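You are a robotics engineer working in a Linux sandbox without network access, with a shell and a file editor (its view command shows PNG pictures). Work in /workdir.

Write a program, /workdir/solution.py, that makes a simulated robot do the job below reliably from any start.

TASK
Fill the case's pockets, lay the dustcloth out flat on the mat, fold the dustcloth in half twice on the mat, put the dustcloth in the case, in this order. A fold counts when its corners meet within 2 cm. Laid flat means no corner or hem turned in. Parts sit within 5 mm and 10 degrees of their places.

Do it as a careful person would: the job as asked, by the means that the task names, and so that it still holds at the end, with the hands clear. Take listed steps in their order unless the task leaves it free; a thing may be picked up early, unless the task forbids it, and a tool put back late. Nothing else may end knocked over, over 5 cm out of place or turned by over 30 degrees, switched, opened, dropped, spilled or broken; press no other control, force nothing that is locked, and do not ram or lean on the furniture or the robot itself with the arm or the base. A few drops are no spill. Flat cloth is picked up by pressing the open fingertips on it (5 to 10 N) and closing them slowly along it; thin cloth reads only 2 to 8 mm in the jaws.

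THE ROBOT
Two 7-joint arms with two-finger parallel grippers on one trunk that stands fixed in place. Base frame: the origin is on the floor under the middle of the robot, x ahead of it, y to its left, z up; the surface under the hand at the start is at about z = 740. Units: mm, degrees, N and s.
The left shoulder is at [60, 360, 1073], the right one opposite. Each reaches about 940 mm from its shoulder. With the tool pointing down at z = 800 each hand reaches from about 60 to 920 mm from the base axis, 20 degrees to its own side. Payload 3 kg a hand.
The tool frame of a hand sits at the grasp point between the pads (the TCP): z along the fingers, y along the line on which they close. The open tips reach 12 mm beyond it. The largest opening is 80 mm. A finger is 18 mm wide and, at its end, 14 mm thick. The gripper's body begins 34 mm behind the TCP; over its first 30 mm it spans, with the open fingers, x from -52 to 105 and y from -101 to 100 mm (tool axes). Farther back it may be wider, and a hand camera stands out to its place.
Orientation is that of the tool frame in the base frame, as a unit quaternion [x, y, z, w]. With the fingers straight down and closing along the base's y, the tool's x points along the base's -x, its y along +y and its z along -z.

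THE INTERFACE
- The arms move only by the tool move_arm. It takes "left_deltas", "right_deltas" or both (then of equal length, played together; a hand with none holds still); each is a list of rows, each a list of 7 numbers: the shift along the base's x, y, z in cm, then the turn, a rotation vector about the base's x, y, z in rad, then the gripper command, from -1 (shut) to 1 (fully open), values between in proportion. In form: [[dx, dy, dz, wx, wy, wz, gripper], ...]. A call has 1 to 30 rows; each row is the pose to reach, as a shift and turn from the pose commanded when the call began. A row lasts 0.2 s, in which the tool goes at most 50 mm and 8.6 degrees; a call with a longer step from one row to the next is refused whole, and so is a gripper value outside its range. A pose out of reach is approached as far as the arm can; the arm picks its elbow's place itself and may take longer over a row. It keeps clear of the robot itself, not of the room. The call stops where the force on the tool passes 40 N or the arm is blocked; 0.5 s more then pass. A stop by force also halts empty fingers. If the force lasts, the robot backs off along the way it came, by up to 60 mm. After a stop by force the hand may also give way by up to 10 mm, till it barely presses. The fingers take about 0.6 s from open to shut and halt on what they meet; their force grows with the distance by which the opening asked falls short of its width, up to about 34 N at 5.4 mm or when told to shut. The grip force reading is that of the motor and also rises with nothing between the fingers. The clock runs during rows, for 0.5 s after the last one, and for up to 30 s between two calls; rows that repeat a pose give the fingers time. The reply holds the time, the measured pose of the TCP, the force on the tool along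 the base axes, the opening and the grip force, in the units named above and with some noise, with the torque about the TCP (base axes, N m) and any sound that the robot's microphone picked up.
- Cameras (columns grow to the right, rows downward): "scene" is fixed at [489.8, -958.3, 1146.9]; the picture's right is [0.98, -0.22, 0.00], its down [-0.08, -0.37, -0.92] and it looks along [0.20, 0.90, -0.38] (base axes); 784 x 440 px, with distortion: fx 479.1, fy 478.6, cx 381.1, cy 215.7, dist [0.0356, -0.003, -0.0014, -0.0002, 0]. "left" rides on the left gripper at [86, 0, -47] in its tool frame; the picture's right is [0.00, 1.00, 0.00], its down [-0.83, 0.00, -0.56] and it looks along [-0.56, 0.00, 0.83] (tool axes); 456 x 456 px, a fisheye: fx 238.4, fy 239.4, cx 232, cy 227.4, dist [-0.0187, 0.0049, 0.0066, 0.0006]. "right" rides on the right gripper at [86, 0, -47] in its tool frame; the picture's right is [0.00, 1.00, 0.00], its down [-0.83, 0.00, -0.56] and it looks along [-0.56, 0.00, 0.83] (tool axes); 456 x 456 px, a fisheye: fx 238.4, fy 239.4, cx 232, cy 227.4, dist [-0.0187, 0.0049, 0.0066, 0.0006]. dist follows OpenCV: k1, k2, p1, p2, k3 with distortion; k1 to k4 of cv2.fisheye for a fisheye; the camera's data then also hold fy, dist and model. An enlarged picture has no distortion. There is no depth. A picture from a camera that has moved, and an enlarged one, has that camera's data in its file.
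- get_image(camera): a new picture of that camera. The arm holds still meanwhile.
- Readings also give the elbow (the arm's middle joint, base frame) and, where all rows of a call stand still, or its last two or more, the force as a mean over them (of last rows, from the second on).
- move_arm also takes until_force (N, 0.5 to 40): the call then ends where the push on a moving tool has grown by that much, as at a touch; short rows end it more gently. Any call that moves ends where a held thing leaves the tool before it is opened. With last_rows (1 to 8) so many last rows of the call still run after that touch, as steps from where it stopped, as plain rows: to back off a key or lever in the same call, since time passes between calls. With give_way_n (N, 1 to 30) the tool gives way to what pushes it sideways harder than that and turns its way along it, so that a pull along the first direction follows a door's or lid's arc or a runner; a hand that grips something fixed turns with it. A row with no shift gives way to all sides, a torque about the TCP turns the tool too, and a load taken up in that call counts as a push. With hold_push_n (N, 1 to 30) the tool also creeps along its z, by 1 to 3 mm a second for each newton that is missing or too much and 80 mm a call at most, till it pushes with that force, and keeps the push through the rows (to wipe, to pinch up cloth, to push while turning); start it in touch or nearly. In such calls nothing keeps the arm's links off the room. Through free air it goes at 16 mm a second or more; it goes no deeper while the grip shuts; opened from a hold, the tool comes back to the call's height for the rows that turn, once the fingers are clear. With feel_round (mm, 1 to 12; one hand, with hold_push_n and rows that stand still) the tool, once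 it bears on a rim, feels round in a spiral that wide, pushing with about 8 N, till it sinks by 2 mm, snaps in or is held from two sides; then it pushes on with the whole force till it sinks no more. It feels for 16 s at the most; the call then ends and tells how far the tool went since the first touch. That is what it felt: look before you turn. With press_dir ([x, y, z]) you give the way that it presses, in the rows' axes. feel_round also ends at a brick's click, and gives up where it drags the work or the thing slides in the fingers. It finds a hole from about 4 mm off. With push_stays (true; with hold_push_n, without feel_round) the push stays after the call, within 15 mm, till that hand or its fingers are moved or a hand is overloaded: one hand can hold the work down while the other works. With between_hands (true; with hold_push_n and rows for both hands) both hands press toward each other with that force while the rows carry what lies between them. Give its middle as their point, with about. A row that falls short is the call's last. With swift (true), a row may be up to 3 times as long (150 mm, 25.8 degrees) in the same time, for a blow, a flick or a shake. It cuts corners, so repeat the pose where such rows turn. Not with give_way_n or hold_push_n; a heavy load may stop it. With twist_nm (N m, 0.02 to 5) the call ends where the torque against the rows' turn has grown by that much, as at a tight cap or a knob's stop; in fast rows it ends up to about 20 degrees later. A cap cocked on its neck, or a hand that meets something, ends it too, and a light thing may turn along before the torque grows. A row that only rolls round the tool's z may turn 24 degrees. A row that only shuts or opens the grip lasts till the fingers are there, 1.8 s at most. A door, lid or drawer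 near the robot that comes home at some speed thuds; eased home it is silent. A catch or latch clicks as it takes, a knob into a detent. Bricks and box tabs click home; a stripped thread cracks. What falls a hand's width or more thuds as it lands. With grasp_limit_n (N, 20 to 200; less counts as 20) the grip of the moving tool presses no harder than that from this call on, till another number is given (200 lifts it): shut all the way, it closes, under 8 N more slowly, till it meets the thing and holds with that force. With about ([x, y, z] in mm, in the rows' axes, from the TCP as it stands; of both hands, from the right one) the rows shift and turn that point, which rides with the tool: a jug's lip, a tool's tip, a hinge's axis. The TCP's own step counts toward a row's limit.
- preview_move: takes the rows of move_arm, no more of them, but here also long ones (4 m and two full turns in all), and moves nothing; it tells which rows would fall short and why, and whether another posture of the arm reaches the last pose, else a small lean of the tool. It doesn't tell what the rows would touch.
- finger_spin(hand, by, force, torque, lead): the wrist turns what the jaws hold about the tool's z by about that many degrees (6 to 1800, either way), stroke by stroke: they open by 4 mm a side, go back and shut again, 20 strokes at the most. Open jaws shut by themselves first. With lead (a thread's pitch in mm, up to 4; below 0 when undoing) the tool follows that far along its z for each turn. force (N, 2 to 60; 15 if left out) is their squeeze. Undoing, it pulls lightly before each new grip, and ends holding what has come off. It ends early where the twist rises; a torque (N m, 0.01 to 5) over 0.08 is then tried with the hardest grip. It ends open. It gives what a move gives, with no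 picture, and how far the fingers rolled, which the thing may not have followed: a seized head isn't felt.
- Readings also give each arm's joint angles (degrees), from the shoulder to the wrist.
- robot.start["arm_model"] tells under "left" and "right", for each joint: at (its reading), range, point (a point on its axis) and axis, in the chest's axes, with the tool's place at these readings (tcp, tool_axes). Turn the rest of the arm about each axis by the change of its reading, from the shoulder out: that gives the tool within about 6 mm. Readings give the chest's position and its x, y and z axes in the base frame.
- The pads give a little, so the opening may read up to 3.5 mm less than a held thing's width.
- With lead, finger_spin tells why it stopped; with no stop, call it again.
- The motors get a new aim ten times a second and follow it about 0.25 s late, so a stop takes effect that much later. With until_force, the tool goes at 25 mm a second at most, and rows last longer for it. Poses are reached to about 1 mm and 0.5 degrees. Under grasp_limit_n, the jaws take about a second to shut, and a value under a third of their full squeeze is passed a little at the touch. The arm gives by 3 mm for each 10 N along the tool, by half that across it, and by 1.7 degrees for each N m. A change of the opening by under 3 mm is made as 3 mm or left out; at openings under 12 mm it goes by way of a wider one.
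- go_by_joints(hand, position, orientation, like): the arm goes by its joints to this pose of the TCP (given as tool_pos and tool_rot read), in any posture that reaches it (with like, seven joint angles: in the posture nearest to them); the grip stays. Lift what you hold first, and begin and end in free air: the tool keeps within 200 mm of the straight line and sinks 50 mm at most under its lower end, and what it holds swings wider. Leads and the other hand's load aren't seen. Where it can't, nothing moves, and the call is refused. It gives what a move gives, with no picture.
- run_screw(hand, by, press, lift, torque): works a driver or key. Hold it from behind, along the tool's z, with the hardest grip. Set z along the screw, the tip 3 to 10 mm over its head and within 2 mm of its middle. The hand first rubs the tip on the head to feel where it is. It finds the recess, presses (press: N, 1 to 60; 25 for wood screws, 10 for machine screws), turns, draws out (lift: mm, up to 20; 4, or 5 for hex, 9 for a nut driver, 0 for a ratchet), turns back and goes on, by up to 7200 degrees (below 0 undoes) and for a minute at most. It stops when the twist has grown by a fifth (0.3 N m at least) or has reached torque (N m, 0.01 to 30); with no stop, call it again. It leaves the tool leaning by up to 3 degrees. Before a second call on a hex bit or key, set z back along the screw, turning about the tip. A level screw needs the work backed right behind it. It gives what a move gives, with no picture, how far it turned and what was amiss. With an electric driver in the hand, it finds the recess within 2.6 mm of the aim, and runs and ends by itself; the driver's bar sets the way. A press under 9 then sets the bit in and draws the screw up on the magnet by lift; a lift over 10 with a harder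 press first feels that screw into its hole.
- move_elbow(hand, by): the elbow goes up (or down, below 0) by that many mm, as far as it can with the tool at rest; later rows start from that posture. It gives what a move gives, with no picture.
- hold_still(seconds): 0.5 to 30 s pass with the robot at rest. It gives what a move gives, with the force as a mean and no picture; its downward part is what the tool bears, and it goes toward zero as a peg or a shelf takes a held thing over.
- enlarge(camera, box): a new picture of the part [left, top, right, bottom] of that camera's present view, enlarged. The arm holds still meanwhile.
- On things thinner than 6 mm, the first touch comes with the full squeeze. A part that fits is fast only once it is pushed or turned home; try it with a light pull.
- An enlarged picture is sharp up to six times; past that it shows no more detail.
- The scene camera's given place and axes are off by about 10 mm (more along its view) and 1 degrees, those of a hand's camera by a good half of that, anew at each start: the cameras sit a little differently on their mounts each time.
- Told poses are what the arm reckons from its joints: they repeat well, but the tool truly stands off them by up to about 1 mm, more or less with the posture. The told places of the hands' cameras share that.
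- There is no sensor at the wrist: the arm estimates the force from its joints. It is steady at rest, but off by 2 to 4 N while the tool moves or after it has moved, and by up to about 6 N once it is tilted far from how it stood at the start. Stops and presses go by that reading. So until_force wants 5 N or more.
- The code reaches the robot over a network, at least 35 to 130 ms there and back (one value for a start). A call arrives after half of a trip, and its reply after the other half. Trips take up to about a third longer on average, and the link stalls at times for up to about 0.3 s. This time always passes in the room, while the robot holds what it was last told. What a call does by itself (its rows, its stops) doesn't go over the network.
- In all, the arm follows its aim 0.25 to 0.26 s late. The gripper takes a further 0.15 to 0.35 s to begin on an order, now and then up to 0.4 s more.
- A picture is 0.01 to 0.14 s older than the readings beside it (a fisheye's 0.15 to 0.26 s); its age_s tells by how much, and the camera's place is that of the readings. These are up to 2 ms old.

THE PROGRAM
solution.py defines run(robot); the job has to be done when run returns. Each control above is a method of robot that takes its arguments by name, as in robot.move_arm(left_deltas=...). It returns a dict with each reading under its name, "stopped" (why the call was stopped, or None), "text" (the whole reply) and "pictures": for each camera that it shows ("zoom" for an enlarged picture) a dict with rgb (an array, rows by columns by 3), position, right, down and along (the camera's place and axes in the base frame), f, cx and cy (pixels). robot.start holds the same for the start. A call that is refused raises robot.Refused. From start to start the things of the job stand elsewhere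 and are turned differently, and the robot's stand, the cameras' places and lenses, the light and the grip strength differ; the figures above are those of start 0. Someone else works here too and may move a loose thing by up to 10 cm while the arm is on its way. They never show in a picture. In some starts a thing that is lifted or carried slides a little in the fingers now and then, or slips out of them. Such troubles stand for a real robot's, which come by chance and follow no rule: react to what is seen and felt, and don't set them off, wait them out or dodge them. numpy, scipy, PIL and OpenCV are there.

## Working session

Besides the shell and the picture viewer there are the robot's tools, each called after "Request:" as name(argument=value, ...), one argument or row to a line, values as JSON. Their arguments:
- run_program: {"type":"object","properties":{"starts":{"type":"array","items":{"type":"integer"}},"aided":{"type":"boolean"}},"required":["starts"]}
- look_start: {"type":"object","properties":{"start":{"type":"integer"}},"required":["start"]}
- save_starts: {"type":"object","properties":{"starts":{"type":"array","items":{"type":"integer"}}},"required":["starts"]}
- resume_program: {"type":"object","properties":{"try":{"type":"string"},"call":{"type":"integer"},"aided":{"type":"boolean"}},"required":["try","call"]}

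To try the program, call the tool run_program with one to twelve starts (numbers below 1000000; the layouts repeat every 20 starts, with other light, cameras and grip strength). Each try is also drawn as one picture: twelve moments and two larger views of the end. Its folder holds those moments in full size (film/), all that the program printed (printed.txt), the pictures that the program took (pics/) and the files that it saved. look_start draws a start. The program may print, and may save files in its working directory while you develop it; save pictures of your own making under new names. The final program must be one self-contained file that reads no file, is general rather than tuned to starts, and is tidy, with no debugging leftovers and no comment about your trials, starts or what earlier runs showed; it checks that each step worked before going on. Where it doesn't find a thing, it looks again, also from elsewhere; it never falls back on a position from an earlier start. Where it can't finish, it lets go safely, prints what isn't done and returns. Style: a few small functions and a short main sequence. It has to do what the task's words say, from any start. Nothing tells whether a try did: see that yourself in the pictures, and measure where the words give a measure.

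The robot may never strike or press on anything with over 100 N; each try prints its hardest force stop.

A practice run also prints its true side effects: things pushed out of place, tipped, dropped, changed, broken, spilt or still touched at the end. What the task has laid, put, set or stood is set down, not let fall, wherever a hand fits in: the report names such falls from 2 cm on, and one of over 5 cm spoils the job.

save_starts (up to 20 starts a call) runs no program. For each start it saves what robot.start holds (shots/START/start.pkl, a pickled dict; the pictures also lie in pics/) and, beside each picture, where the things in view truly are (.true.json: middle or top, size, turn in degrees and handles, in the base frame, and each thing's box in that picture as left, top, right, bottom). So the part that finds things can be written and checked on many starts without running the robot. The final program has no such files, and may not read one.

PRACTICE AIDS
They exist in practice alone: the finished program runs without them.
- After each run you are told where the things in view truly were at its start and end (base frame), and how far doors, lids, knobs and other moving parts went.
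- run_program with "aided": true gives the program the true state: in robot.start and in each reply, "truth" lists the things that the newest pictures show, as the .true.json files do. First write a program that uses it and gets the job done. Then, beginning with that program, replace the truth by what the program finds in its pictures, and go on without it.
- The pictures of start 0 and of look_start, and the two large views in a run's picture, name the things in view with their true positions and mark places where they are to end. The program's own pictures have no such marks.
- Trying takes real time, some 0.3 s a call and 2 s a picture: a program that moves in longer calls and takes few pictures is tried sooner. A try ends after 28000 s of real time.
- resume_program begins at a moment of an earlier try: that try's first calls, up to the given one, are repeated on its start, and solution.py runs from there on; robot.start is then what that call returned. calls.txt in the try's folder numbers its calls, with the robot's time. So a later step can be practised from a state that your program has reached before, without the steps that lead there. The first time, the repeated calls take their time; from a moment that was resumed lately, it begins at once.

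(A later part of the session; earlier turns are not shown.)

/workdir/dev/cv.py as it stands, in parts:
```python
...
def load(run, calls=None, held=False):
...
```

```bash
cd /workdir && head -c 5000 runs/122_start2/log.txt | cut -c1-260
```

```text
[1 t6.2] right [ 650.4 -249.9  900.4    0.2    0.1    0.1   80. ] [  -7.4   22.8   18.6  116.   -10.4   42.7 -162.8]
[2 t7.8] right [ 559.8 -239.7  859.8  -20.3   22.1   -0.    80. ] [ 17.8  14.1  -8.1 140.7 -56.4  10.9 -95.1]
[3 t8.9] right [ 520.5 -260.   850.1  -19.5   34.7   -0.    80. ] [  33.3   12.4  -23.8  142.6 -109.6   12.9  -42.2]
[4 t10.2] right [ 519.9 -259.7  849.8   -0.5   40.2    0.1   80. ] [  24.3   12.5  -13.   140.  -154.3   12.8  -14.1]
[5 t12.1] right [ 519.7 -300.7  850.4   15.1   39.8   -0.2   80. ] [ -58.    23.8   56.3  140.8 -163.4   12.5  -43.3]
[6 t14.6] right [ 560.6 -301.2  850.2   20.    15.     0.4   80. ] [  23.6   30.8  -27.8  114.1 -139.   -29.8  -53.7]
[6 t14.6] untwist right [ 560.6 -301.2  850.2] [  23.6   30.8  -27.8  114.1 -139.   -29.8  -53.7]
   [text] 7 ['right hand..nt 5, 6 at its end (1 is at the shoulder); short by 8.0 mm and 0.0 degrees)']
[8 t21.0] untwist right [ 620.2 -199.8 1050.4] [  14.5    6.9    1.5  113.1   -0.2   59.8 -104.8]
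[8 t21.0] [ 620.2 -199.8 1050.4  -59.1    0.1    0.3   80. ] [  14.5    6.9    1.5  113.1   -0.2   59.8 -104.8] time: 21.0
left_tool_pos: [452.4, 247.3, 1078.7]
left_tool_rot: [0.0, 1.0, 0.0, 0.0]
left_contact_force: [0.3, -0.5, 0.3]
left_ft_torque: [0.16, 0.11, -0.01]
left_width: 80.0
left_grasp_force: 0.2
left_joint angles: [6.4, -25.0, 8.9, 142.9, 4.3, 61.9, 12.5]
left_elbow: [-1.0, 354.1, 1393.9]
right_to
[9 t23.1] [ 565.  -350.2 1029.6  -60.1   -0.1   -0.3   80. ] [   6.6   -4.3   -5.4  130.1   -0.5   54.6 -118.4]
[10 t29.2] left [650.7 250.2 899.6   0.   -0.1   0.   80. ] [   4.7   21.9    6.   116.    -3.2   42.4 -167.4]
[11 t30.9] left [559.4 239.8 860.2  20.1  22.   -0.   80. ] [  36.9   15.   -26.2  142.6  -44.2    7.2 -104.3]
[12 t32.3] left [519.9 260.7 850.5  19.9  35.3   0.   80. ] [  63.5   19.9  -53.5  140.2 -115.     4.3  -30.2]
[13 t33.8] left [519.9 259.6 850.    0.1  39.7  -0.   80. ] [  40.4   14.3  -27.6  138.7 -160.7   10.4   -4.4]
   [stop] 14 stopped in row 3 (left hand): the arm was blocked (forearm on somethin [-0.3, -1.6, 1.6] [0.0, 2.1, -0.8] [519.6, 279.1, 855.6] [209.1, 432.1, 1353.9] [-48.7, 19.2, 51.5, 141.0, -161.9, 13.2, -39.2] [564.4, -347.1, 1030.5] [118.3, -361.0, 1394.1] 
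   [text] 14 ['the left f..the left forearm leant on something, up to 210 N']
   [elbow] 14 [209.1, 432.1, 1353.9] [-48.7, 19.2, 51.5, 141.0, -161.9, 13.2, -39.2]
[14 t36.3] mishap stopped in row 3 (left hand): the arm was blocked (forearm on something outside); the commanded pose is now the measured one
[14 t36.3] left [519.6 279.1 855.6 -15.2  40.2   2.   80. ] [ -48.7   19.2   51.5  141.  -161.9   13.2  -39.2]
   [stop] 15 stopped in row 2 (left hand): the arm was blocked (forearm on somethin [-0.2, -0.6, -0.6] [0.6, 1.8, -0.2] [525.3, 283.0, 854.7] [216.1, 421.0, 1352.8] [-41.1, 18.6, 43.6, 137.9, -160.2, 8.4, -39.9] [564.9, -345.7, 1030.6] [118.3, -361.0, 1394.1] 
   [text] 15 ['the left f..the left forearm leant on something, up to 36 N']
   [elbow] 15 [216.1, 421.0, 1352.8] [-41.1, 18.6, 43.6, 137.9, -160.2, 8.4, -39.9]
[15 t38.1] mishap stopped in row 2 (left hand): the arm was blocked (forearm on something outside); the commanded pose is now the measured one
[15 t38.1] left [525.3 283.  854.7 -15.6  37.2   1.7  80. ] [ -41.1   18.6   43.6  137.9 -160.2    8.4  -39.9]
[15 t38.1] untwist left [525.3 283.  854.7] [ -41.1   18.6   43.6  137.9 -160.2    8.4  -39.9]
   [stop] 17 stopped (left hand): the arm was blocked (forearm on something outside [-0.4, -0.7, -0.5] [0.2, 0.7, -0.4] [629.4, 197.3, 1022.9] [183.0, 435.9, 1366.1] [-65.8, 19.2, 78.6, 129.7, -124.7, 16.9, -53.6] [565.1, -346.3, 1030.6] [118.3, -361.0, 1394.1
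   [text] 17 ['the left f..the left forearm leant on something, up to 33 N']
   [elbow] 17 [183.0, 435.9, 1366.1] [-65.8, 19.2, 78.6, 129.7, -124.7, 16.9, -53.6]
[17 t41.0] untwist left [ 629.4  197.3 1022.9] [ -65.8   19.2   78.6  129.7 -124.7   16.9  -53.6]
   [elbow] 18 [180.8, 414.9, 1371.1] [-61.3, 15.4, 73.6, 128.5, -125.6, 14.2, -49.7]
[18 t41.9] elbow left 91.0 [ -61.3   15.4   73.6  128.5 -125.6   14.2  -49.7]
[18 t41.9] [ 631.6  198.  1023.     0.1   53.1  -11.1   80. ] [ -61.3   15.4   73.6  128.5 -125.6   14.2  -49.7] time: 41.9
left_tool_pos: [631.6, 198.0, 1023.0]
left_tool_rot: [0.89, 0.044, 0.445, 0.086]
left_contact_force: [0.0, 0.8, 0.1]
left_ft_torque: [0.16, 0.26, -0.07]
left_width: 80.0
left_grasp_force: 0.1
left_joint angles: [-61.3, 15.4, 73.6, 128.5, -125.6, 14.2, -49.7]
left_elbow: [180.8, 414.9, 137
[18 t41.9] untwist left [ 631.6  198.  1023. ] [ -61.3   15.4   73.6  128.5 -125.6   14.2  -49.7]
   [elbow] 19 [180.8, 414.9, 1371.1] [-61.3, 15.4, 73.6, 128.6, -125.6, 14.2, -49.8]
   [stop] 20 stopped (left hand): the arm was blocked; the commanded pose is now th [-0.8, -0.9, 1.5] [1.0, 1.6, 0.6] [668.1, 178.0, 1055.2] [200.1, 437.1, 1357.9] [-59.
```

```bash
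cd /workdir; grep -c "\[elbow\]" runs/113_*/log.txt; python3 - <<'EOF'
import pickle,numpy as np
np.set_printoptions(suppress=True,precision=0,linewidth=200)
for s in pickle.load(open('/workdir/runs/112_start7/shots.pkl','rb')):
    r=s['read']; print(s['tag'],np.array(r['left_tool_pos']),np.array(r['left_joint angles']),np.array(r['left_elbow']),np.array(r['right_joint angles']),np.array(r['right_elbow']))
EOF
grep -h "elbow left" runs/113_*/log.txt | grep "\[.*\[" | cut -c1-120 | awk '{print}' | sort -t'[' -k3 | awk -F'[][]' '{split($4,a," "); if (a[5]>70||a[5]<-70||a[6]<5) print}' | head -20; ls runs/113_start0; head -c 600 runs/113_start0/calls.txt
```

```text
runs/113_start0/log.txt:2
runs/113_start1/log.txt:4
runs/113_start11/log.txt:12
runs/113_start12/log.txt:12
runs/113_start2/log.txt:2
runs/113_start3/log.txt:2
runs/113_start4/log.txt:2
runs/113_start5/log.txt:2
c348  [ 491.  310. 1020.] [   3.  -16.    3.  144.    1.   52. -114.] [  52.  356. 1399.] [  31.   18.    3.  104.  -18.   43. -135.] [ 207. -268. 1350.]
c349  [ 491.  310. 1020.] [   3.  -16.    3.  144.    1.   52. -114.] [  52.  356. 1399.] [  31.   18.    3.  104.  -18.   43. -135.] [ 207. -268. 1350.]
c350  [ 491.  310. 1020.] [   3.  -16.    3.  144.    1.   52. -114.] [  52.  356. 1399.] [  31.   18.    3.  104.  -18.   43. -135.] [ 207. -268. 1350.]
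c356 hooked [514.  56. 752.] [  32.   34.    5.  128. -135.   38.   71.] [ 264.  223. 1289.] [   7.   35.   25.  134. -142.   45.   64.] [ 298. -296. 1287.]
c358 up [521.  57. 782.] [  30.   30.    6.  129. -130.   33.   70.] [ 254.  238. 1306.] [   5.   31.   27.  134. -135.   40.   64.] [ 281. -304. 1307.]
c360 top [635.  56. 862.] [  4.  32.  24. 114. -38.  24. -34.] [ 290.  312. 1300.] [-12.  34.  36. 117. -49.  27. -30.] [ 297. -359. 1298.]
c362 down [780.  57. 775.] [ 10.  76.  27.  44. -22.  68. -62.] [ 373.  267. 1081.] [  1.  74.  36.  53. -32.  65. -60.] [ 381. -306. 1098.]
c367 down [ 490.  309. 1020.] [ -32.  -20.   38.  144.   16.   54. -126.] [  46.  291. 1392.] [  14.   23.   21.   97.  -26.   47. -133.] [ 243. -285. 1333.]
c368 down [ 490.  309. 1020.] [ -32.  -20.   38.  144.   16.   54. -126.] [  46.  291. 1392.] [  14.   23.   21.   97.  -26.   47. -133.] [ 243. -285. 1333.]
c369 down [ 490.  309. 1020.] [ -32.  -20.   38.  144.   16.   54. -126.] [  46.  291. 1392.] [  14.   23.   21.   97.  -26.   47. -133.] [ 243. -285. 1333.]
c374 bitten [ 490.  309. 1021.] [ -32.  -20.   38.  144.   16.   54. -126.] [  46.  292. 1392.] [ 24.  55.   7.  81.  -9.  45. -55.] [ 336. -229. 1188.]
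c376 half turned [ 490.  309. 1020.] [ -32.  -20.   38.  144.   16.   54. -126.] [  46.  292. 1392.] [ -2.  38.  20. 121. -40.   0. -80.] [ 318. -342. 1273.]
c378 at wall [ 490.  309. 1021.] [ -32.  -20.   38.  144.   16.   54. -126.] [  46.  292. 1392.] [ -54.   60.   62.  109.  -38.   44. -160.] [ 293. -553. 1195.]
c380 over wall [ 490.  309. 1020.] [ -32.  -20.   38.  144.   16.   54. -126.] [  46.  292. 1392.] [ -59.   59.   58.  108.  -40.   46. -166.] [ 269. -576. 1200.]
c382 in [ 490.  309. 1021.] [ -32.  -20.   38.  144.   16.   54. -126.] [  46.  292. 1392.] [ -54.   53.   45.  104.  -52.   46. -161.] [ 278. -557. 1216.]
c388 in [ 489.  310. 1020.] [ -16.  -18.   22.  144.    8.   52. -120.] [  47.  325. 1397.] [ -29.   -4.   24.  133.    6.   31. -190.] [ 123. -357. 1393.]
c389 in [ 489.  310. 1020.] [ -16.  -18.   22.  144.    8.   52. -120.] [  47.  325. 1397.] [ -29.   -4.   24.  133.    6.   31. -190.] [ 123. -357. 1393.]
c390 in [ 489.  310. 1020.] [ -16.  -18.   22.  144.    8.   52. -120.] [  47.  325. 1397.] [ -29.   -4.   24.  133.    6.   31. -190.] [ 123. -357. 1393.]
[454 t1014.6] elbow left -42.1 [  51.4   33.6  -24.3  133.5  -29.1   -3.5 -117.8]
calls.txt
cpa_42.pkl
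cpb_176.pkl
cpflat_255.pkl
cppacket_293.pkl
cpstrip_278.pkl
film
film.png
log.txt
pics
printed.txt
shots.pkl
solution.py
1 0.8 s move_arm
2 1.9 s move_arm
3 3.0 s hold_still
4 3.0 s get_image
5 3.1 s get_image
6 7.5 s move_arm
7 8.6 s hold_still
8 8.6 s get_image
9 8.7 s get_image
10 11.2 s move_arm
11 12.2 s hold_still
12 12.3 s get_image
13 12.3 s get_image
14 14.5 s move_arm
15 15.5 s hold_still
16 15.6 s get_image
17 15.6 s get_image
18 19.9 s move_arm
19 21.0 s hold_still
20 21.0 s get_image
21 21.1 s get_image
22 23.2 s move_arm
23 24.2 s hold_still
24 24.2 s get_image
25 24.3 s get_image
26 27.3 s move_arm
27 28.3 s hold_still
28 28.4 s get_image
29 28.4 s get_image
30 31.1 s move_arm
31 32.1 s hold_still
```

```bash
cd /workdir && wc -l dev/src/*.py && cat dev/src/10_core.py
```

```text
  413 dev/src/10_core.py
  202 dev/src/20_things.py
  141 dev/src/30_bench.py
  304 dev/src/40_parts.py
  142 dev/src/45_hold.py
  140 dev/src/50_sight.py
  204 dev/src/60_flat.py
  177 dev/src/70_fold.py
   26 dev/src/80_main.py
 1749 total
"""Fill the kit case's pockets, spread the dustcloth, fold it twice and stow it in the case.

Lengths are in mm and angles in degrees, in the robot's base frame. A hand's attitude is (facing, lean, roll):
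the compass direction of its camera side, how far the fingers lean that way, and their sideways lean.
"""
from contextlib import suppress
from dataclasses import dataclass
from functools import cached_property
from itertools import combinations, permutations, product

import cv2
import numpy as np
from scipy.ndimage import maximum_filter1d
from scipy.optimize import least_squares
from scipy.spatial.transform import Rotation

UP = np.array([0.0, 0.0, 1.0])
LENS = np.array([86.0, 0.0, -47.0])
CAMERA_AXES = np.array([[0, 1, 0], [-0.8275, 0, -0.5615], [-0.5615, 0, 0.8275]])
GAZE = np.array([-0.37, 0.0, 0.93])
FULL_OPENING = 80.0
NO_LOAD = np.zeros((0, 3))


class Trouble(Exception):
    """A step has failed in a way that the program cannot mend."""


class Mishap(Exception):
    """Something has slipped or was not where it seemed, so that the step has to be taken up anew."""


class Slip(Mishap):
    """A held thing has left the fingers."""


# ---------------------------------------------------------------- geometry

def vec(*parts):
    return np.hstack(parts).astype(float)


def norm(v):
    return np.linalg.norm(v, axis=-1)


def unit(v):
    return v / np.maximum(norm(v), 1e-9)[..., None]


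def heading(angle):
    return np.stack([np.cos(np.radians(angle)), np.sin(np.radians(angle)), np.zeros_like(angle)], -1)


def bearing(v):
    return np.degrees(np.arctan2(v[..., 1], v[..., 0]))


def wrap(angle, period=360):
    return (angle + period / 2) % period - period / 2


def turn(yaw, pitch=0.0, roll=0.0):
    return Rotation.from_euler("ZYX", [yaw, pitch, roll], degrees=True)


def tool_turn(attitude):
    return Rotation.from_euler("ZXY", [attitude[0], attitude[2], -attitude[1]], degrees=True) * turn(0, 0, 180)


def attitude_of(rot):
    facing, roll, pitch = (rot * turn(0, 0, 180)).as_euler("ZXY", degrees=True)
    return vec(facing, -pitch, roll)


def tipped(attitude, angle, way):
    """The attitude with the fingers swung by an angle toward a compass direction."""
    return attitude_of(Rotation.from_rotvec(np.radians(angle) * heading(way - 90.0)) * tool_turn(attitude))


def raised(waypoint, height):
    return waypoint + vec(0, 0, height, 0, 0, 0, 0)


def lattice(xs, ys, zs):
    return np.stack(np.meshgrid(xs, ys, zs, indexing="ij"), -1).reshape(-1, 3).astype(float)


def disc(radius):
    return cv2.getStructuringElement(cv2.MORPH_ELLIPSE, (2 * radius + 1, 2 * radius + 1))


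def filled_hull(shape, px):
    hull = cv2.convexHull(np.round(np.clip(px, -1e4, 1e4) * 16).astype(np.int32))
    return cv2.fillConvexPoly(np.zeros(shape[:2], np.uint8), hull, 1, shift=4) > 0


def grown(mask, radius):
    """The mask widened by so many pixels, or narrowed if below zero."""
    return (cv2.dilate if radius > 0 else cv2.erode)(mask.astype(np.uint8), disc(abs(int(radius)))) > 0


def block(x, y, z):
    """The corners of a box of this size that stands on the origin."""
    return lattice([-x / 2, x / 2], [-y / 2, y / 2], [0, z])


def rings(*levels, sides=36):
    """Points on circles about the z axis, each given as (radius, height)."""
    return np.vstack([radius * heading(np.arange(sides) * 360 / sides) + z * UP for radius, z in levels])


@dataclass
class Pose:
    at: np.ndarray
    rot: Rotation

    def __call__(self, points):
        return np.asarray(points) @ self.rot.as_matrix().T + self.at

    def __mul__(self, other):
        return Pose(self(other.at), self.rot * other.rot)

    def inverse(self):
        return Pose(-self.rot.inv().apply(self.at), self.rot.inv())

    @property
    def yaw(self):
        return bearing(self.rot.apply([1, 0, 0]))


class Plan:
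    """A level raster about a point, for pictures and heights as seen from straight above."""

    def __init__(self, centre, half_x, half_y, cell):
        self.origin, self.cell = vec(centre[0] + half_x, centre[1] + half_y, centre[2]), cell
        self.shape = int(2 * half_x / cell), int(2 * half_y / cell)

    def world(self, px):
        px = np.asarray(px, float)
        return self.origin - self.cell * np.stack([px[..., 1], px[..., 0], 0 * px[..., 0]], -1)

    def pixels(self, points):
        return (self.origin - np.asarray(points))[..., 1::-1] / self.cell

    @cached_property
    def points(self):
        return self.world(np.dstack(np.indices(self.shape)[::-1]))

    def read(self, raster, points):
        px = np.clip(np.round(self.pixels(points)).astype(int), 0, np.array(self.shape[::-1]) - 1)
        return raster[px[..., 1], px[..., 0]]

    def footprint(self, points):
        return filled_hull(self.shape, self.pixels(points))


# ---------------------------------------------------------------- cameras

class View:
    """A picture with its camera; mount is the camera's true offset (shift, rotation vector) from its told place."""

    def __init__(self, picture, mount, grey=(1, 1, 1)):
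        self.rgb, self.grey = np.ascontiguousarray(picture["rgb"]), np.float32(grey)
        self.focal = vec(picture["f"], picture.get("fy", picture["f"]))
        self.centre = vec(picture["cx"], picture["cy"])
        self.dist = np.array(picture["dist"], float) if picture.get("model") == "fisheye" else None
        axes = np.array([picture["right"], picture["down"], picture["along"]], float).T
        self.told = Pose(vec(picture["position"]), Rotation.from_matrix(axes))
        self.remount(mount)

    def remount(self, mount):
        pose = self.told * Pose(mount[:3], Rotation.from_rotvec(mount[3:]))
        self.at, self.axes = pose.at, pose.rot.as_matrix()

    def pixels(self, points):
        seen = (np.asarray(points, float) - self.at) @ self.axes
        across, depth = seen[..., :2], seen[..., 2]
        if self.dist is None:
            return across / np.maximum(depth, 1e-3)[..., None] * self.focal + self.centre
        angle = np.minimum(np.arctan2(norm(across), depth), 1.4)
        radius = angle * np.polyval(vec(self.dist[::-1], 1), angle ** 2)
        return unit(across) * radius[..., None] * self.focal + self.centre

    def own_rays(self, px):
        flat = ((np.asarray(px, float) - self.centre) / self.focal).reshape(-1, 1, 2)
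        if self.dist is not None:
            flat = cv2.fisheye.undistortPoints(flat, np.eye(3), self.dist)
        return unit(np.c_[flat.reshape(-1, 2), np.ones(len(flat))])

    def rays(self, px):
        return self.own_rays(px) @ self.axes.T

    def on_level(self, px, z):
        rays = self.rays(px)
        return self.at + rays * ((z - self.at[2]) / np.minimum(rays[:, 2:], -1e-3))

    def cast(self, points, z):
        """Where the points seem to lie on a level."""
        return self.at + (points - self.at) * ((z - self.at[2]) / np.minimum(points[:, 2:] - self.at[2], -30))

    def sample(self, points, image=None):
        px = self.pixels(points).astype(np.float32)
        return cv2.remap(self.rgb if image is None else image, px[..., 0], px[..., 1], cv2.INTER_LINEAR)

    def colours(self, plan=None, blur=0.8):
        """White-balanced hue, saturation and brightness (the median being 1) of the picture or of its plan."""
        rgb = cv2.GaussianBlur(self.rgb / self.grey, (0, 0), blur)
        hue, saturation, value = cv2.split(cv2.cvtColor(self.sample(plan.points, rgb) if plan else rgb, cv2.COLOR_RGB2HSV))
        return hue, saturation, value / np.median(value[value > 0])

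    def clear(self, points):
        """Which points are in the picture and not behind the camera's own hand, if that is open."""
        ray = unit((np.asarray(points, float) - self.at) @ self.axes)
        px = self.pixels(points)
        down = np.degrees(np.arctan2(ray[..., 1], ray[..., 2]))
        inside = np.all((px > 2) & (px < vec(self.rgb.shape[1::-1]) - 3), -1)
        return inside & (ray[..., 2] > 0.57) & ((down < 9) | ((down < 31) & (np.abs(ray[..., 0]) < 0.23)))


def fit_mount(views, plan):
    """The camera offset that makes rays to the same features meet best, or None if too few features match."""
    sift, found = cv2.SIFT_create(contrastThreshold=0.015, enable_precise_upscale=True), []
    for view in views:
        grey = cv2.cvtColor(view.sample(plan.points), cv2.COLOR_RGB2GRAY)
        keys, codes = sift.detectAndCompute(grey, cv2.erode(view.clear(plan.points).astype(np.uint8), disc(4)))
        if len(keys) > 1:
            places = plan.world([key.pt for key in keys])
            found.append((view, view.own_rays(view.pixels(places)), places, codes))
    pairs = []
    for i, (one, rays, places, codes) in enumerate(found):
        for other, other_rays, other_places, other_codes in found[:i]:
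            same = [(a.queryIdx, a.trainIdx) for a, b in cv2.BFMatcher().knnMatch(codes, other_codes, k=2)
                    if a.distance < 0.75 * b.distance and norm(places[a.queryIdx] - other_places[a.trainIdx]) < 60]
            if same:
                pairs.append((one, rays[np.array(same)[:, 0]], other, other_rays[np.array(same)[:, 1]]))

    def gaps(mount):
        for view in views:
            view.remount(mount)
        normals = [np.cross(a @ one.axes.T, b @ other.axes.T) for one, a, other, b in pairs]
        return vec(*[n @ (pair[0].at - pair[2].at) / np.maximum(norm(n), 0.02) for n, pair in zip(normals, pairs)],
                   mount / [20, 20, 20, 0.04, 0.04, 0.04])

    mount = np.zeros(6)
    for scale in (3, 1, 0.4):
        mount = least_squares(gaps, mount, loss="cauchy", f_scale=scale, x_scale=[1, 1, 1, .005, .005, .005]).x
    return mount if np.sum(np.abs(gaps(mount)) < 1) > 60 else None


# ---------------------------------------------------------------- arms

class Hand:
    """One arm with its gripper and camera. A waypoint is (x, y, z, facing, lean, roll, opening)."""

    def __init__(self, rig, name, side):
        self.rig, self.name, self.side = rig, name, side
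        self.shoulder = vec(rig.readings["chest position"]) + [60, 360 * side, 0]
        self.opening, self.mount, self.grey = FULL_OPENING, np.zeros(6), np.ones(3)

    def reading(self, what):
        return np.array(self.rig.readings[f"{self.name}_{what}"], float)

    @property
    def pose(self):
        return Pose(self.reading("tool_pos"), Rotation.from_quat(self.reading("tool_rot")))

    @property
    def here(self):
        return self.waypoint(self.pose.at, attitude_of(self.pose.rot))

    def wrist_middle(self, at):
        """The facing at which the last joint is in the middle of its range."""
        return bearing(vec(at) - self.shoulder) + 135 * self.side

    def waypoint(self, at, attitude, opening=None):
        middle = self.wrist_middle(at)
        return vec(at, middle + wrap(attitude[0] - middle), attitude[1:], self.opening if opening is None else opening)

    def overreach(self, at, attitude):
        """By how much the wrist would be farther from the shoulder than a nearly straight arm allows."""
        along = tool_turn(attitude).apply(UP)
        flange = at - 207 * along - self.shoulder
        return np.hypot(flange @ along, norm(np.cross(flange, along)) - 88) - 700

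    def wrist_bend(self, at, attitude):
        """By how much the fingers would point below the forearm's line, with the elbow up. Near zero the wrist may flip over."""
        along = tool_turn(attitude).apply(UP)
        flange = at - 207 * along - self.shoulder
        lean = np.arctan2(along[:2] @ unit(flange[:2]), -along[2])
        out, up = norm(flange[:2]) - 88 * np.cos(lean), flange[2] - 88 * np.sin(lean)
        span = np.hypot(out, up)
        return 78 - np.degrees(lean - np.arctan2(up, out) + np.arccos(min((span ** 2 + 393 ** 2 - 327 ** 2) / (2 * 393 * span), 1)))

    def reaches(self, at, attitude, slack=0, bend=-25):
        return (self.overreach(at, attitude) < slack and self.wrist_bend(at, attitude) > bend
                and abs(wrap(attitude[0] - self.wrist_middle(at))) < 155)

    def drawn_in(self, waypoint):
        """The waypoint, brought level toward the shoulder if it lies beyond the arm's length."""
        for _ in range(3):
            excess = max(self.overreach(waypoint[:3], waypoint[3:6]) - 18, 0)
            waypoint = vec(waypoint[:2] - excess * unit(waypoint[:2] - self.shoulder[:2]), waypoint[2:])
        return waypoint

    def is_at(self, waypoint):
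        askew = (tool_turn(waypoint[3:6]) * self.pose.rot.inv()).magnitude()
        return norm(self.pose.at - waypoint[:3]) < 8 and np.degrees(askew) < 3

    def toward(self, at=None, attitude=None, opening=None):
        here = self.here
        return self.waypoint(here[:3] if at is None else at, here[3:6] if attitude is None else attitude, opening)

    def go(self, at=None, attitude=None, opening=None, **options):
        return self.rig.move({self: [self.toward(at, attitude, opening)]}, **options)

    def untwist(self):
        """Lifts the hand and turns its flipped wrist back into the usual posture."""
        with suppress(Mishap):
            self.go(vec(self.pose.at[:2], max(self.pose.at[2], 950)))
        goal = vec(620, 200 * self.side, 1050)
        way = bearing(goal - self.shoulder)
        self.rig.attempt("go_by_joints", hand=self.name, position=goal.tolist(), like=[way, 10, 0, 115, 0, 55, -45 + 60 * self.side],
                         orientation=tool_turn((way + 75 * self.side, 0, 0)).as_quat().tolist())

    def mend_posture(self):
        """Undoes a flip of the wrist, and brings the elbow back up if it has wandered toward the wall or the joints' limits."""
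        if abs(self.reading("joint angles")[4]) > 125:
            say("untwist", self.name, self.pose.at, self.reading("joint angles"))
            self.untwist()
            say("untwist", self.name, self.pose.at, self.reading("joint angles"))
        sideways = unit(np.cross(UP, self.pose(-207 * UP) - self.shoulder))
        if abs((self.reading("elbow") - self.shoulder) @ sideways) > 60:
            self.rig.attempt("move_elbow", hand=self.name, by=200)
            say("elbow", self.name, (self.reading("elbow") - self.shoulder) @ sideways, self.reading("joint angles"))

    def gazing(self, target, distance, attitude):
        """The waypoint from which the camera sees the target well clear of the fingers."""
        return self.waypoint(target - tool_turn(attitude).apply(LENS + distance * GAZE), attitude)

    def look(self, around=None):
        """A picture from the hand at rest: the whole view, or the part that holds the given points, enlarged."""
        if not self.rig.rested:
            self.rig.rest(0.5)
        if around is None:
            picture = self.rig.robot.get_image(camera=self.name)["pictures"][self.name]
        else:
            lens = self.rig.robot.start["pictures"][self.name]
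            axes = self.pose.rot * Rotation.from_matrix(CAMERA_AXES.T)
            px = View({**lens, "position": self.pose(LENS), **dict(zip(("right", "down", "along"), axes.as_matrix().T))},
                      self.mount).pixels(around)
            side = min(lens["rgb"].shape[:2])
            half = np.clip(np.ptp(px, axis=0).max() / 2, 40, side / 2)
            middle = np.clip((px.min(0) + px.max(0)) / 2, half, side - half)
            box = [int(edge) for edge in vec(middle - half, middle + half)]
            picture = self.rig.robot.enlarge(camera=self.name, box=box)["pictures"]["zoom"]
        return View(picture, self.mount, self.grey)


class Rig:
    """The robot with its latest readings."""

    def __init__(self, robot):
        self.robot, self.readings, self.rested = robot, robot.start, False
        self.left, self.right = Hand(self, "left", 1), Hand(self, "right", -1)
        self.hands = self.left, self.right

    def other(self, hand):
        return self.left if hand is self.right else self.right

    def rest(self, seconds):
        self.readings, self.rested = self.robot.hold_still(seconds=seconds), True

    def attempt(self, control, **arguments):
        """Makes a move that the robot is free to refuse."""
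        with suppress(self.robot.Refused):
            self.readings, self.rested = getattr(self.robot, control)(**arguments), False

    def play(self, rows, **options):
        """Runs the hands through their waypoints, one a row; tells whether they got through without the touch asked for."""
        deltas = {}
        for hand, points in rows.items():
            pose = hand.pose
            deltas[hand.name + "_deltas"] = [
                vec((p[:3] - pose.at) / 10, (tool_turn(p[3:6]) * pose.rot.inv()).as_rotvec(),
                    np.clip(2 * p[6] / FULL_OPENING - 1, -1, 1)).tolist() for p in points]
            hand.opening = points[-1][6]
        try:
            self.readings, self.rested = self.robot.move_arm(**deltas, **options), False
        except self.robot.Refused as refusal:
            raise Mishap(refusal) from refusal
        stop = self.readings["stopped"]
        if stop and "left the tool" in stop:
            raise Slip(stop)
        if stop and ("its limit" in stop or not options.keys() & {"until_force", "feel_round"}):
            raise Mishap(stop)
        return not stop

    def move(self, paths, speed=40.0, spin=6.5, **options):
        """Moves the hands together along paths with equally many waypoints, at speed mm and spin degrees a row."""
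        corners = np.array([[hand.here, *path] for hand, path in paths.items()]).swapaxes(0, 1)
        rows = []
        for start, end in zip(corners, corners[1:]):
            way = end - start
            swing = np.hypot(np.abs(way[:, 3]) + np.abs(way[:, 5]), way[:, 4])
            count = int(np.ceil(max(norm(way[:, :3]).max() / speed, swing.max() / spin, 1)))
            rows += [[hand.drawn_in(w) for hand, w in zip(paths, start + way * k / count)] for k in range(1, count + 1)]
        for chunk in np.array_split(np.array(rows), -(-len(rows) // 30)):
            if not self.play(dict(zip(paths, chunk.swapaxes(0, 1))), **options):
                return False
            if "hold_push_n" not in options and not all(hand.is_at(w) for hand, w in zip(paths, chunk[-1])):
                raise Mishap("a pose was out of reach")
        return True
```

```bash
cd /workdir && cat dev/src/45_hold.py dev/src/50_sight.py
```

```text
# ---------------------------------------------------------------- holding the cloth

HOVER_Z, PINCH_OPENING = 860.0, 44.0


@dataclass
class Pinch:
    """Where and how the fingers are set on the cloth, or astride it; a wider second try moves that place inward."""
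    at: np.ndarray
    attitude: tuple
    inward: np.ndarray = 0.0
    astride: bool = False

    def waypoint(self, hand, opening=PINCH_OPENING):
        at = self.at + self.inward * (opening - PINCH_OPENING) / 2
        return standing(hand, vec(at[:2], TABLE_Z), self.attitude, opening)


def pressing(push):
    return {"hold_push_n": push, "press_dir": [0, 0, -1]} if push else {}


def has_cloth(hand):
    return hand.opening == 0 and hand.reading("width") > 0.6


def with_tips_at(hand, point, attitude):
    return hand.waypoint(point - tool_turn(attitude).apply(12 * UP), attitude, 0)


def standing(hand, point, attitude, opening):
    """The waypoint that has the fingertips' lowest edge on a point."""
    return hand.waypoint(point - tool_turn(attitude).apply([-9 * np.sign(attitude[1]), 0, 12]), attitude, opening)


def outward(hand):
    return vec(90 * hand.side, 0, 0)


def aside(hand):
    return hand.waypoint(vec(565, 350 * hand.side, 1030), (60 * hand.side, 0, 0))


def hover(rig, goals):
    """Takes empty hands up, across and down to their waypoints."""
    def lifted(waypoint):
        return raised(waypoint, max(HOVER_Z - waypoint[2], 0))

    for hand in goals:
        hand.mend_posture()
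    rig.move({hand: [lifted(hand.here), lifted(goal), goal] for hand, goal in goals.items()})


def together(*stations):
    """The paths of both hands through stations that each give a waypoint for either hand."""
    return {hand: [station[hand] for station in stations] for hand in stations[0]}


def shut_slowly(rig, hands, push, drift=0.0):
    """Shuts the fingers while they press on the cloth, or only skim the bench if there is no push, and lifts them a little."""
    def rows(hand, width):
        return [hand.toward(hand.pose.at + drift * min(step, width) / 2 + (0 if push else 0.3) * UP,
                            opening=max(width - step, 0) * (width > 12)) for step in steps]

    for _ in range(5):
        steps = vec(0, 0, 0, np.arange(0, max(hand.reading("width") for hand in hands) + 8, 4))
        try:
            rig.play({hand: rows(hand, hand.reading("width")) for hand in hands}, **pressing(push))
            break
        except Mishap as mishap:
            push *= isinstance(mishap, Slip)
    with suppress(Slip):
        rig.play({hand: [hand.toward(hand.pose.at + z * UP, opening=0) for z in (5, 10, 15, 20)] for hand in hands})
    say("shut", push, *[(hand.name, float(hand.reading("width"))) for hand in hands])


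def pinch(rig, pinches):
    """Pinches the cloth with hands that are already over their places, and again more widely where one gets none."""
    for opening in PINCH_OPENING, 54, 64:
        goals = {hand: place.waypoint(hand, opening) for hand, place in pinches.items() if not has_cloth(hand)}
        rig.move({hand: [raised(goal, 22)] * 3 + [raised(goal, 10)] for hand, goal in goals.items()}, speed=15)
        skims = {hand: pinches[hand].astride and opening == PINCH_OPENING for hand in goals}
        for astride in set(skims.values()):
            hands = [hand for hand in goals if skims[hand] == astride]
            rig.move({hand: [raised(goals[hand], -2)] for hand in hands}, speed=1.5, until_force=6)
            say("touch", astride, *[hand.pose.at[2] - goals[hand][2] for hand in hands])
            shut_slowly(rig, hands, 0 if astride else 9)
        if all(map(has_cloth, pinches)):
            return
    raise Mishap("the cloth would not be pinched")


def plan_pinch(bench, hand, at, way, inward):
    """A pinch with the camera side toward a compass direction, or as near to it as reach and room allow, or None."""
    heights = bench.heights(6)
    for twist in 0, 20, -20, 180, 40, -40, 160, 200, 140, 220:
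        pads = np.array([Pose(at, turn(way + twist))(lattice([-6, 0, 6], [24 * side, 30 * side], [0])) for side in (1, -1)])
        for lean in 0, 12, 24, -15:
            place = Pinch(at, (way + twist, lean, 0), inward, bench.cloth.covers(pads).mean(1).max() < 0.3)
            low = raised(place.waypoint(hand), 6)
            on_table = pads[..., 0].min() > bench.edge_x + 3 and at[1] < bench.wall_y - 130
            if on_table and hand.reaches(low[:3], low[3:6], 5) and bench.overlap(heights, hull_at(low)) <= 0:
                return place
    return None


def tip_pinch(bench, hand, tip):
    inward = -heading(tip.way)
    return plan_pinch(bench, hand, tip.at + 31 * inward, tip.way, inward)


def grasp(rig, pinches):
    say("grasp", *[(hand.name, vec(place.at[:2], place.attitude[:2]).round()) for hand, place in pinches.items()])
    hover(rig, {hand: raised(place.waypoint(hand), 60) for hand, place in pinches.items()})
    pinch(rig, pinches)


def release(rig, hands, away=(0, 0, 15), opening=40):
    """Opens the fingers, draws them off the cloth and lifts them."""
    rig.move({hand: [hand.toward(opening=opening)] * 3 + [hand.toward(hand.pose.at + away + z * UP, opening=opening) for z in (0, 60)]
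              for hand in hands}, speed=12)


def put_down(bench):
    """After a mishap: clears the free hands away, and lets what the others still hold down on the mat."""
    rig = bench.rig
    holders = [hand for hand in rig.hands if has_cloth(hand)]
    for hand in set(rig.hands) - set(holders):
        with suppress(Mishap):
            back = [-40 * (hand.pose.at[0] < bench.edge_x), 0, 10]
            rig.move({hand: [hand.toward(opening=50)] * 3 + [hand.toward(hand.pose.at + back, opening=50)]})
        with suppress(Mishap):
            hover(rig, {hand: aside(hand)})
    if any(hand.pose.at[2] > 800 or hand.pose.at[0] < bench.edge_x + 15 for hand in holders):
        shift = vec(690, bench.lane, 0) - np.mean([hand.pose.at for hand in holders], 0)
        with suppress(Mishap):
            rig.move({hand: [hand.toward(vec(hand.pose.at[:2], max(hand.pose.at[2], 900)))] +
                      [hand.toward(vec((hand.pose.at + shift)[:2] + [x, 0], z)) for x, z in ((60, 980), (-70, 790))]
                      for hand in holders}, speed=20)
    if holders:
        with suppress(Mishap):
            release(rig, holders)
# ---------------------------------------------------------------- seeing the cloth

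SHORT_SIDE, LONG_SIDE, STRIPE_INSET = 293.0, 350.0, 6.0
cloth_yellow = tinted(46, 30, 0.11)


@dataclass(eq=False)
class Tip:
    """A point where the cloth's outline juts out, the direction in which it points, and how like a corner it looks."""
    at: np.ndarray
    way: float
    likeness: float


class Cloth:
    """The cloth as one picture shows it, taken as lying at the plan's level."""

    def __init__(self, view, plan, outline_px):
        self.view, self.plan = view, plan
        self.mask = cv2.fillPoly(np.zeros(plan.shape, np.uint8), [outline_px], 1)
        ring = plan.world(np.vstack([outline_px, outline_px[:1]]))
        run = vec(0, np.cumsum(norm(np.diff(ring, axis=0))))
        self.outline = np.transpose([np.interp(np.arange(0, run[-1], 2.0), run, axis) for axis in ring.T])
        self.area = self.mask.sum() * plan.cell ** 2
        self.middle = plan.world(np.argwhere(self.mask).mean(0)[::-1])

    def covers(self, points):
        return self.plan.read(self.mask, points) > 0

    def farthest(self, way):
        return self.outline[np.argmax(self.outline @ heading(way))]

    @cached_property
    def stripes(self):
        """Where the plan shows the darker stripe that runs along the hems, from 0 to 1."""
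        rgb = cv2.GaussianBlur(self.view.sample(self.plan.points) / self.view.grey, (0, 0), 0.7)
        pale = np.where(grown(rgb[..., 0] > 0, -3), rgb[..., 2] / np.maximum(rgb[..., 0], 1e-3), 0)
        return np.clip((cv2.morphologyEx(pale, cv2.MORPH_BLACKHAT, disc(4)) - 0.04) / 0.05, 0, 1) * self.mask

    @cached_property
    def tips(self):
        ahead, behind = (unit(np.roll(self.outline, step, 0) - self.outline) for step in (-18, 18))
        inward = unit(ahead + behind)
        sharpness = np.where(self.covers(self.outline + 6 * inward), (ahead * behind).sum(1), -1)
        hemmed = self.plan.read(cv2.dilate(self.stripes, disc(9)), self.outline)
        hemmed = np.min([np.mean([np.roll(hemmed, side * step) for step in range(6, 24)], 0) for side in (1, -1)], 0)
        sharpest = (sharpness == maximum_filter1d(sharpness, 21, mode="wrap")) & (sharpness > -0.8)
        return [Tip(self.outline[i], bearing(-inward[i]), hemmed[i] - abs(sharpness[i]) / 2) for i in np.flatnonzero(sharpest)]

    def hem_between(self, one, other):
        """The share of the way between two tips along which the hem's stripe can be followed, and that course."""
        along, steps = unit(other.at - one.at), np.arange(15, norm(other.at - one.at) - 15, 2.0)
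        offsets = np.arange(-34.0, 35)
        band = one.at + steps[:, None, None] * along + offsets[:, None] * np.cross(UP, along)
        stripe = self.plan.read(self.stripes, band)
        totals = [np.where(np.abs(offsets) < 18, stripe[0], -np.inf)]
        for row in stripe[1:]:
            totals.append(row + maximum_filter1d(totals[-1], 3))
        course = [np.argmax(np.where(np.abs(offsets) < 18, totals[-1], -np.inf))]
        for total in totals[-2::-1]:
            course.append(np.argmax(np.where(np.abs(offsets - offsets[course[-1]]) < 2, total, -np.inf)))
        return totals[-1][course[0]] / len(steps), band[np.arange(len(steps)), course[::-1]]

    def fit(self, size):
        """The pose of the rectangle of this size (along x, along y) that fits the outline best, and the widest gap."""
        def gaps(x, points):
            return (np.abs(Pose(self.middle + vec(x[:2], 0), turn(x[2])).inverse()(points)[:, :2]) - vec(size) / 2).max(1)

        best = min((least_squares(gaps, [0, 0, yaw], args=(self.outline[::3],), loss="soft_l1") for yaw in (0, -40, 40, 80)),
                   key=lambda fit: fit.cost).x
        pose = Pose(self.middle + vec(best[:2], 0), turn(wrap(best[2], 180)))
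        return pose, np.abs(gaps(best, self.outline)).max()

    def corner(self, way):
        """The middle of the corner that points in a compass direction, and how broadly its tip is cut off."""
        depth = self.outline @ heading(way)
        tip = self.outline[depth > depth.max() - 4]
        return tip.mean(0), np.ptp(tip @ heading(way + 90)) - 8

    def stagger(self, way):
        """How far the uppermost layer's corner lies back from the outline's corner that points in a compass direction."""
        corner, _ = self.corner(way)
        nearby, setbacks = self.outline[norm(self.outline - corner) < 35], []
        depths, steps = np.arange(50.0), np.arange(20, 100, 2.0)
        for along, inward in permutations(-heading(vec(way + 45, way - 45))):
            start = (nearby @ along).min() * along + (nearby @ inward).min() * inward
            across = depths[:, None, None] + np.linspace(-0.3, 0.3, 31)[:, None] * steps
            share = self.plan.read(self.stripes, start + steps[:, None] * along + across[..., None] * inward).mean(2).max(1)
            stripes = depths[(share == maximum_filter1d(share, 7)) & (share > 0.55)]
            setbacks.append(stripes.max(initial=STRIPE_INSET) - STRIPE_INSET)
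        say("stagger", vec(setbacks))
        return norm(setbacks)


def out_of_sight(bench, view, plan, other_hand):
    """The part of a plan where other yellow things may show: the leaflet, the wall, the pockets and the other hand."""
    pockets = bench.case(block(135, 250, 95) + [107, 0, 0])
    hidden = (plan.points[..., 0] > bench.mat.at[0] + 205) | (plan.points[..., 1] > bench.wall_y)
    for points in pockets, other_hand.pose(hand_points(0)):
        hidden |= plan.footprint(view.cast(points, plan.origin[2]))
    return hidden


def find_cloth(bench, view, plan, other_hand):
    """The largest yellow patch, with those parts of it that the light has bleached; or None."""
    red, shown = np.float32(view.sample(plan.points)[..., 0]), ~out_of_sight(bench, view, plan, other_hand)
    yellow = cloth_yellow(*view.colours(plan)) & shown
    if yellow.sum() * plan.cell ** 2 < 3000:
        return None
    on_table = shown & (red > 0) & (plan.points[..., 0] > bench.edge_x + 3)
    bright, dull = np.percentile(red[yellow], 90), np.percentile(vec(red[on_table & ~yellow], 0), 40)
    bleached = on_table & (red > max(0.8 * bright, 1.15 * dull)) & ~table_green(*view.colours(plan))
    patch = yellow & (red > 0.35 * bright) | bleached
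    brighter_side = 2 * red > cv2.dilate(red, disc(4)) + cv2.erode(red, disc(4))
    found = blobs(grown(patch, -3) | patch & brighter_side, least=5000 / plan.cell ** 2)
    return Cloth(view, plan, max(found, key=cv2.contourArea)) if found else None


def see_cloth(bench, near):
    """Looks for the cloth from above with a free hand, first near the given point and then elsewhere."""
    rig, spots = bench.rig, [near] + [bench.mat.at + [-30, y, 0] for y in (0, 300, -330, 150, -150)]
    for _ in range(9):
        spot = vec(np.clip(spots.pop(0)[:2], [660, bench.case.at[1]], [770, bench.wall_y - 220]), bench.mat.at[2] + 1)
        hand = rig.left if has_cloth(rig.right) or (spot[1] > 140 and not has_cloth(rig.left)) else rig.right
        other, plan = rig.other(hand), Plan(spot, 290, 380, 1.0)
        goals = {hand: hand.gazing(spot, 380, (0, 20, 0)), other: aside(other)}
        hover(rig, {hand: vec(goal[:6], FULL_OPENING) for hand, goal in goals.items() if not has_cloth(hand)})
        view = hand.look()
        cloth = find_cloth(bench, view, plan, other)
        if cloth and (has_cloth(other) or abs(cloth.middle[1] - spot[1]) < 110 or not spots or norm(cloth.middle - near) < 30):
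            view = hand.look(surroundings(cloth.outline, 20))
            bench.cloth = find_cloth(bench, view, plan, other) or cloth
            say("cloth", bench.cloth.middle, round(bench.cloth.area / 1025), tcloth() and (tcloth()[0].astype(int).tolist(), tcloth()[1], tgaps()))
            return bench.cloth
        if cloth:
            near = cloth.middle
            spots.insert(0, near)
        if not spots:
            break
    raise Trouble("the dustcloth was not found")
```

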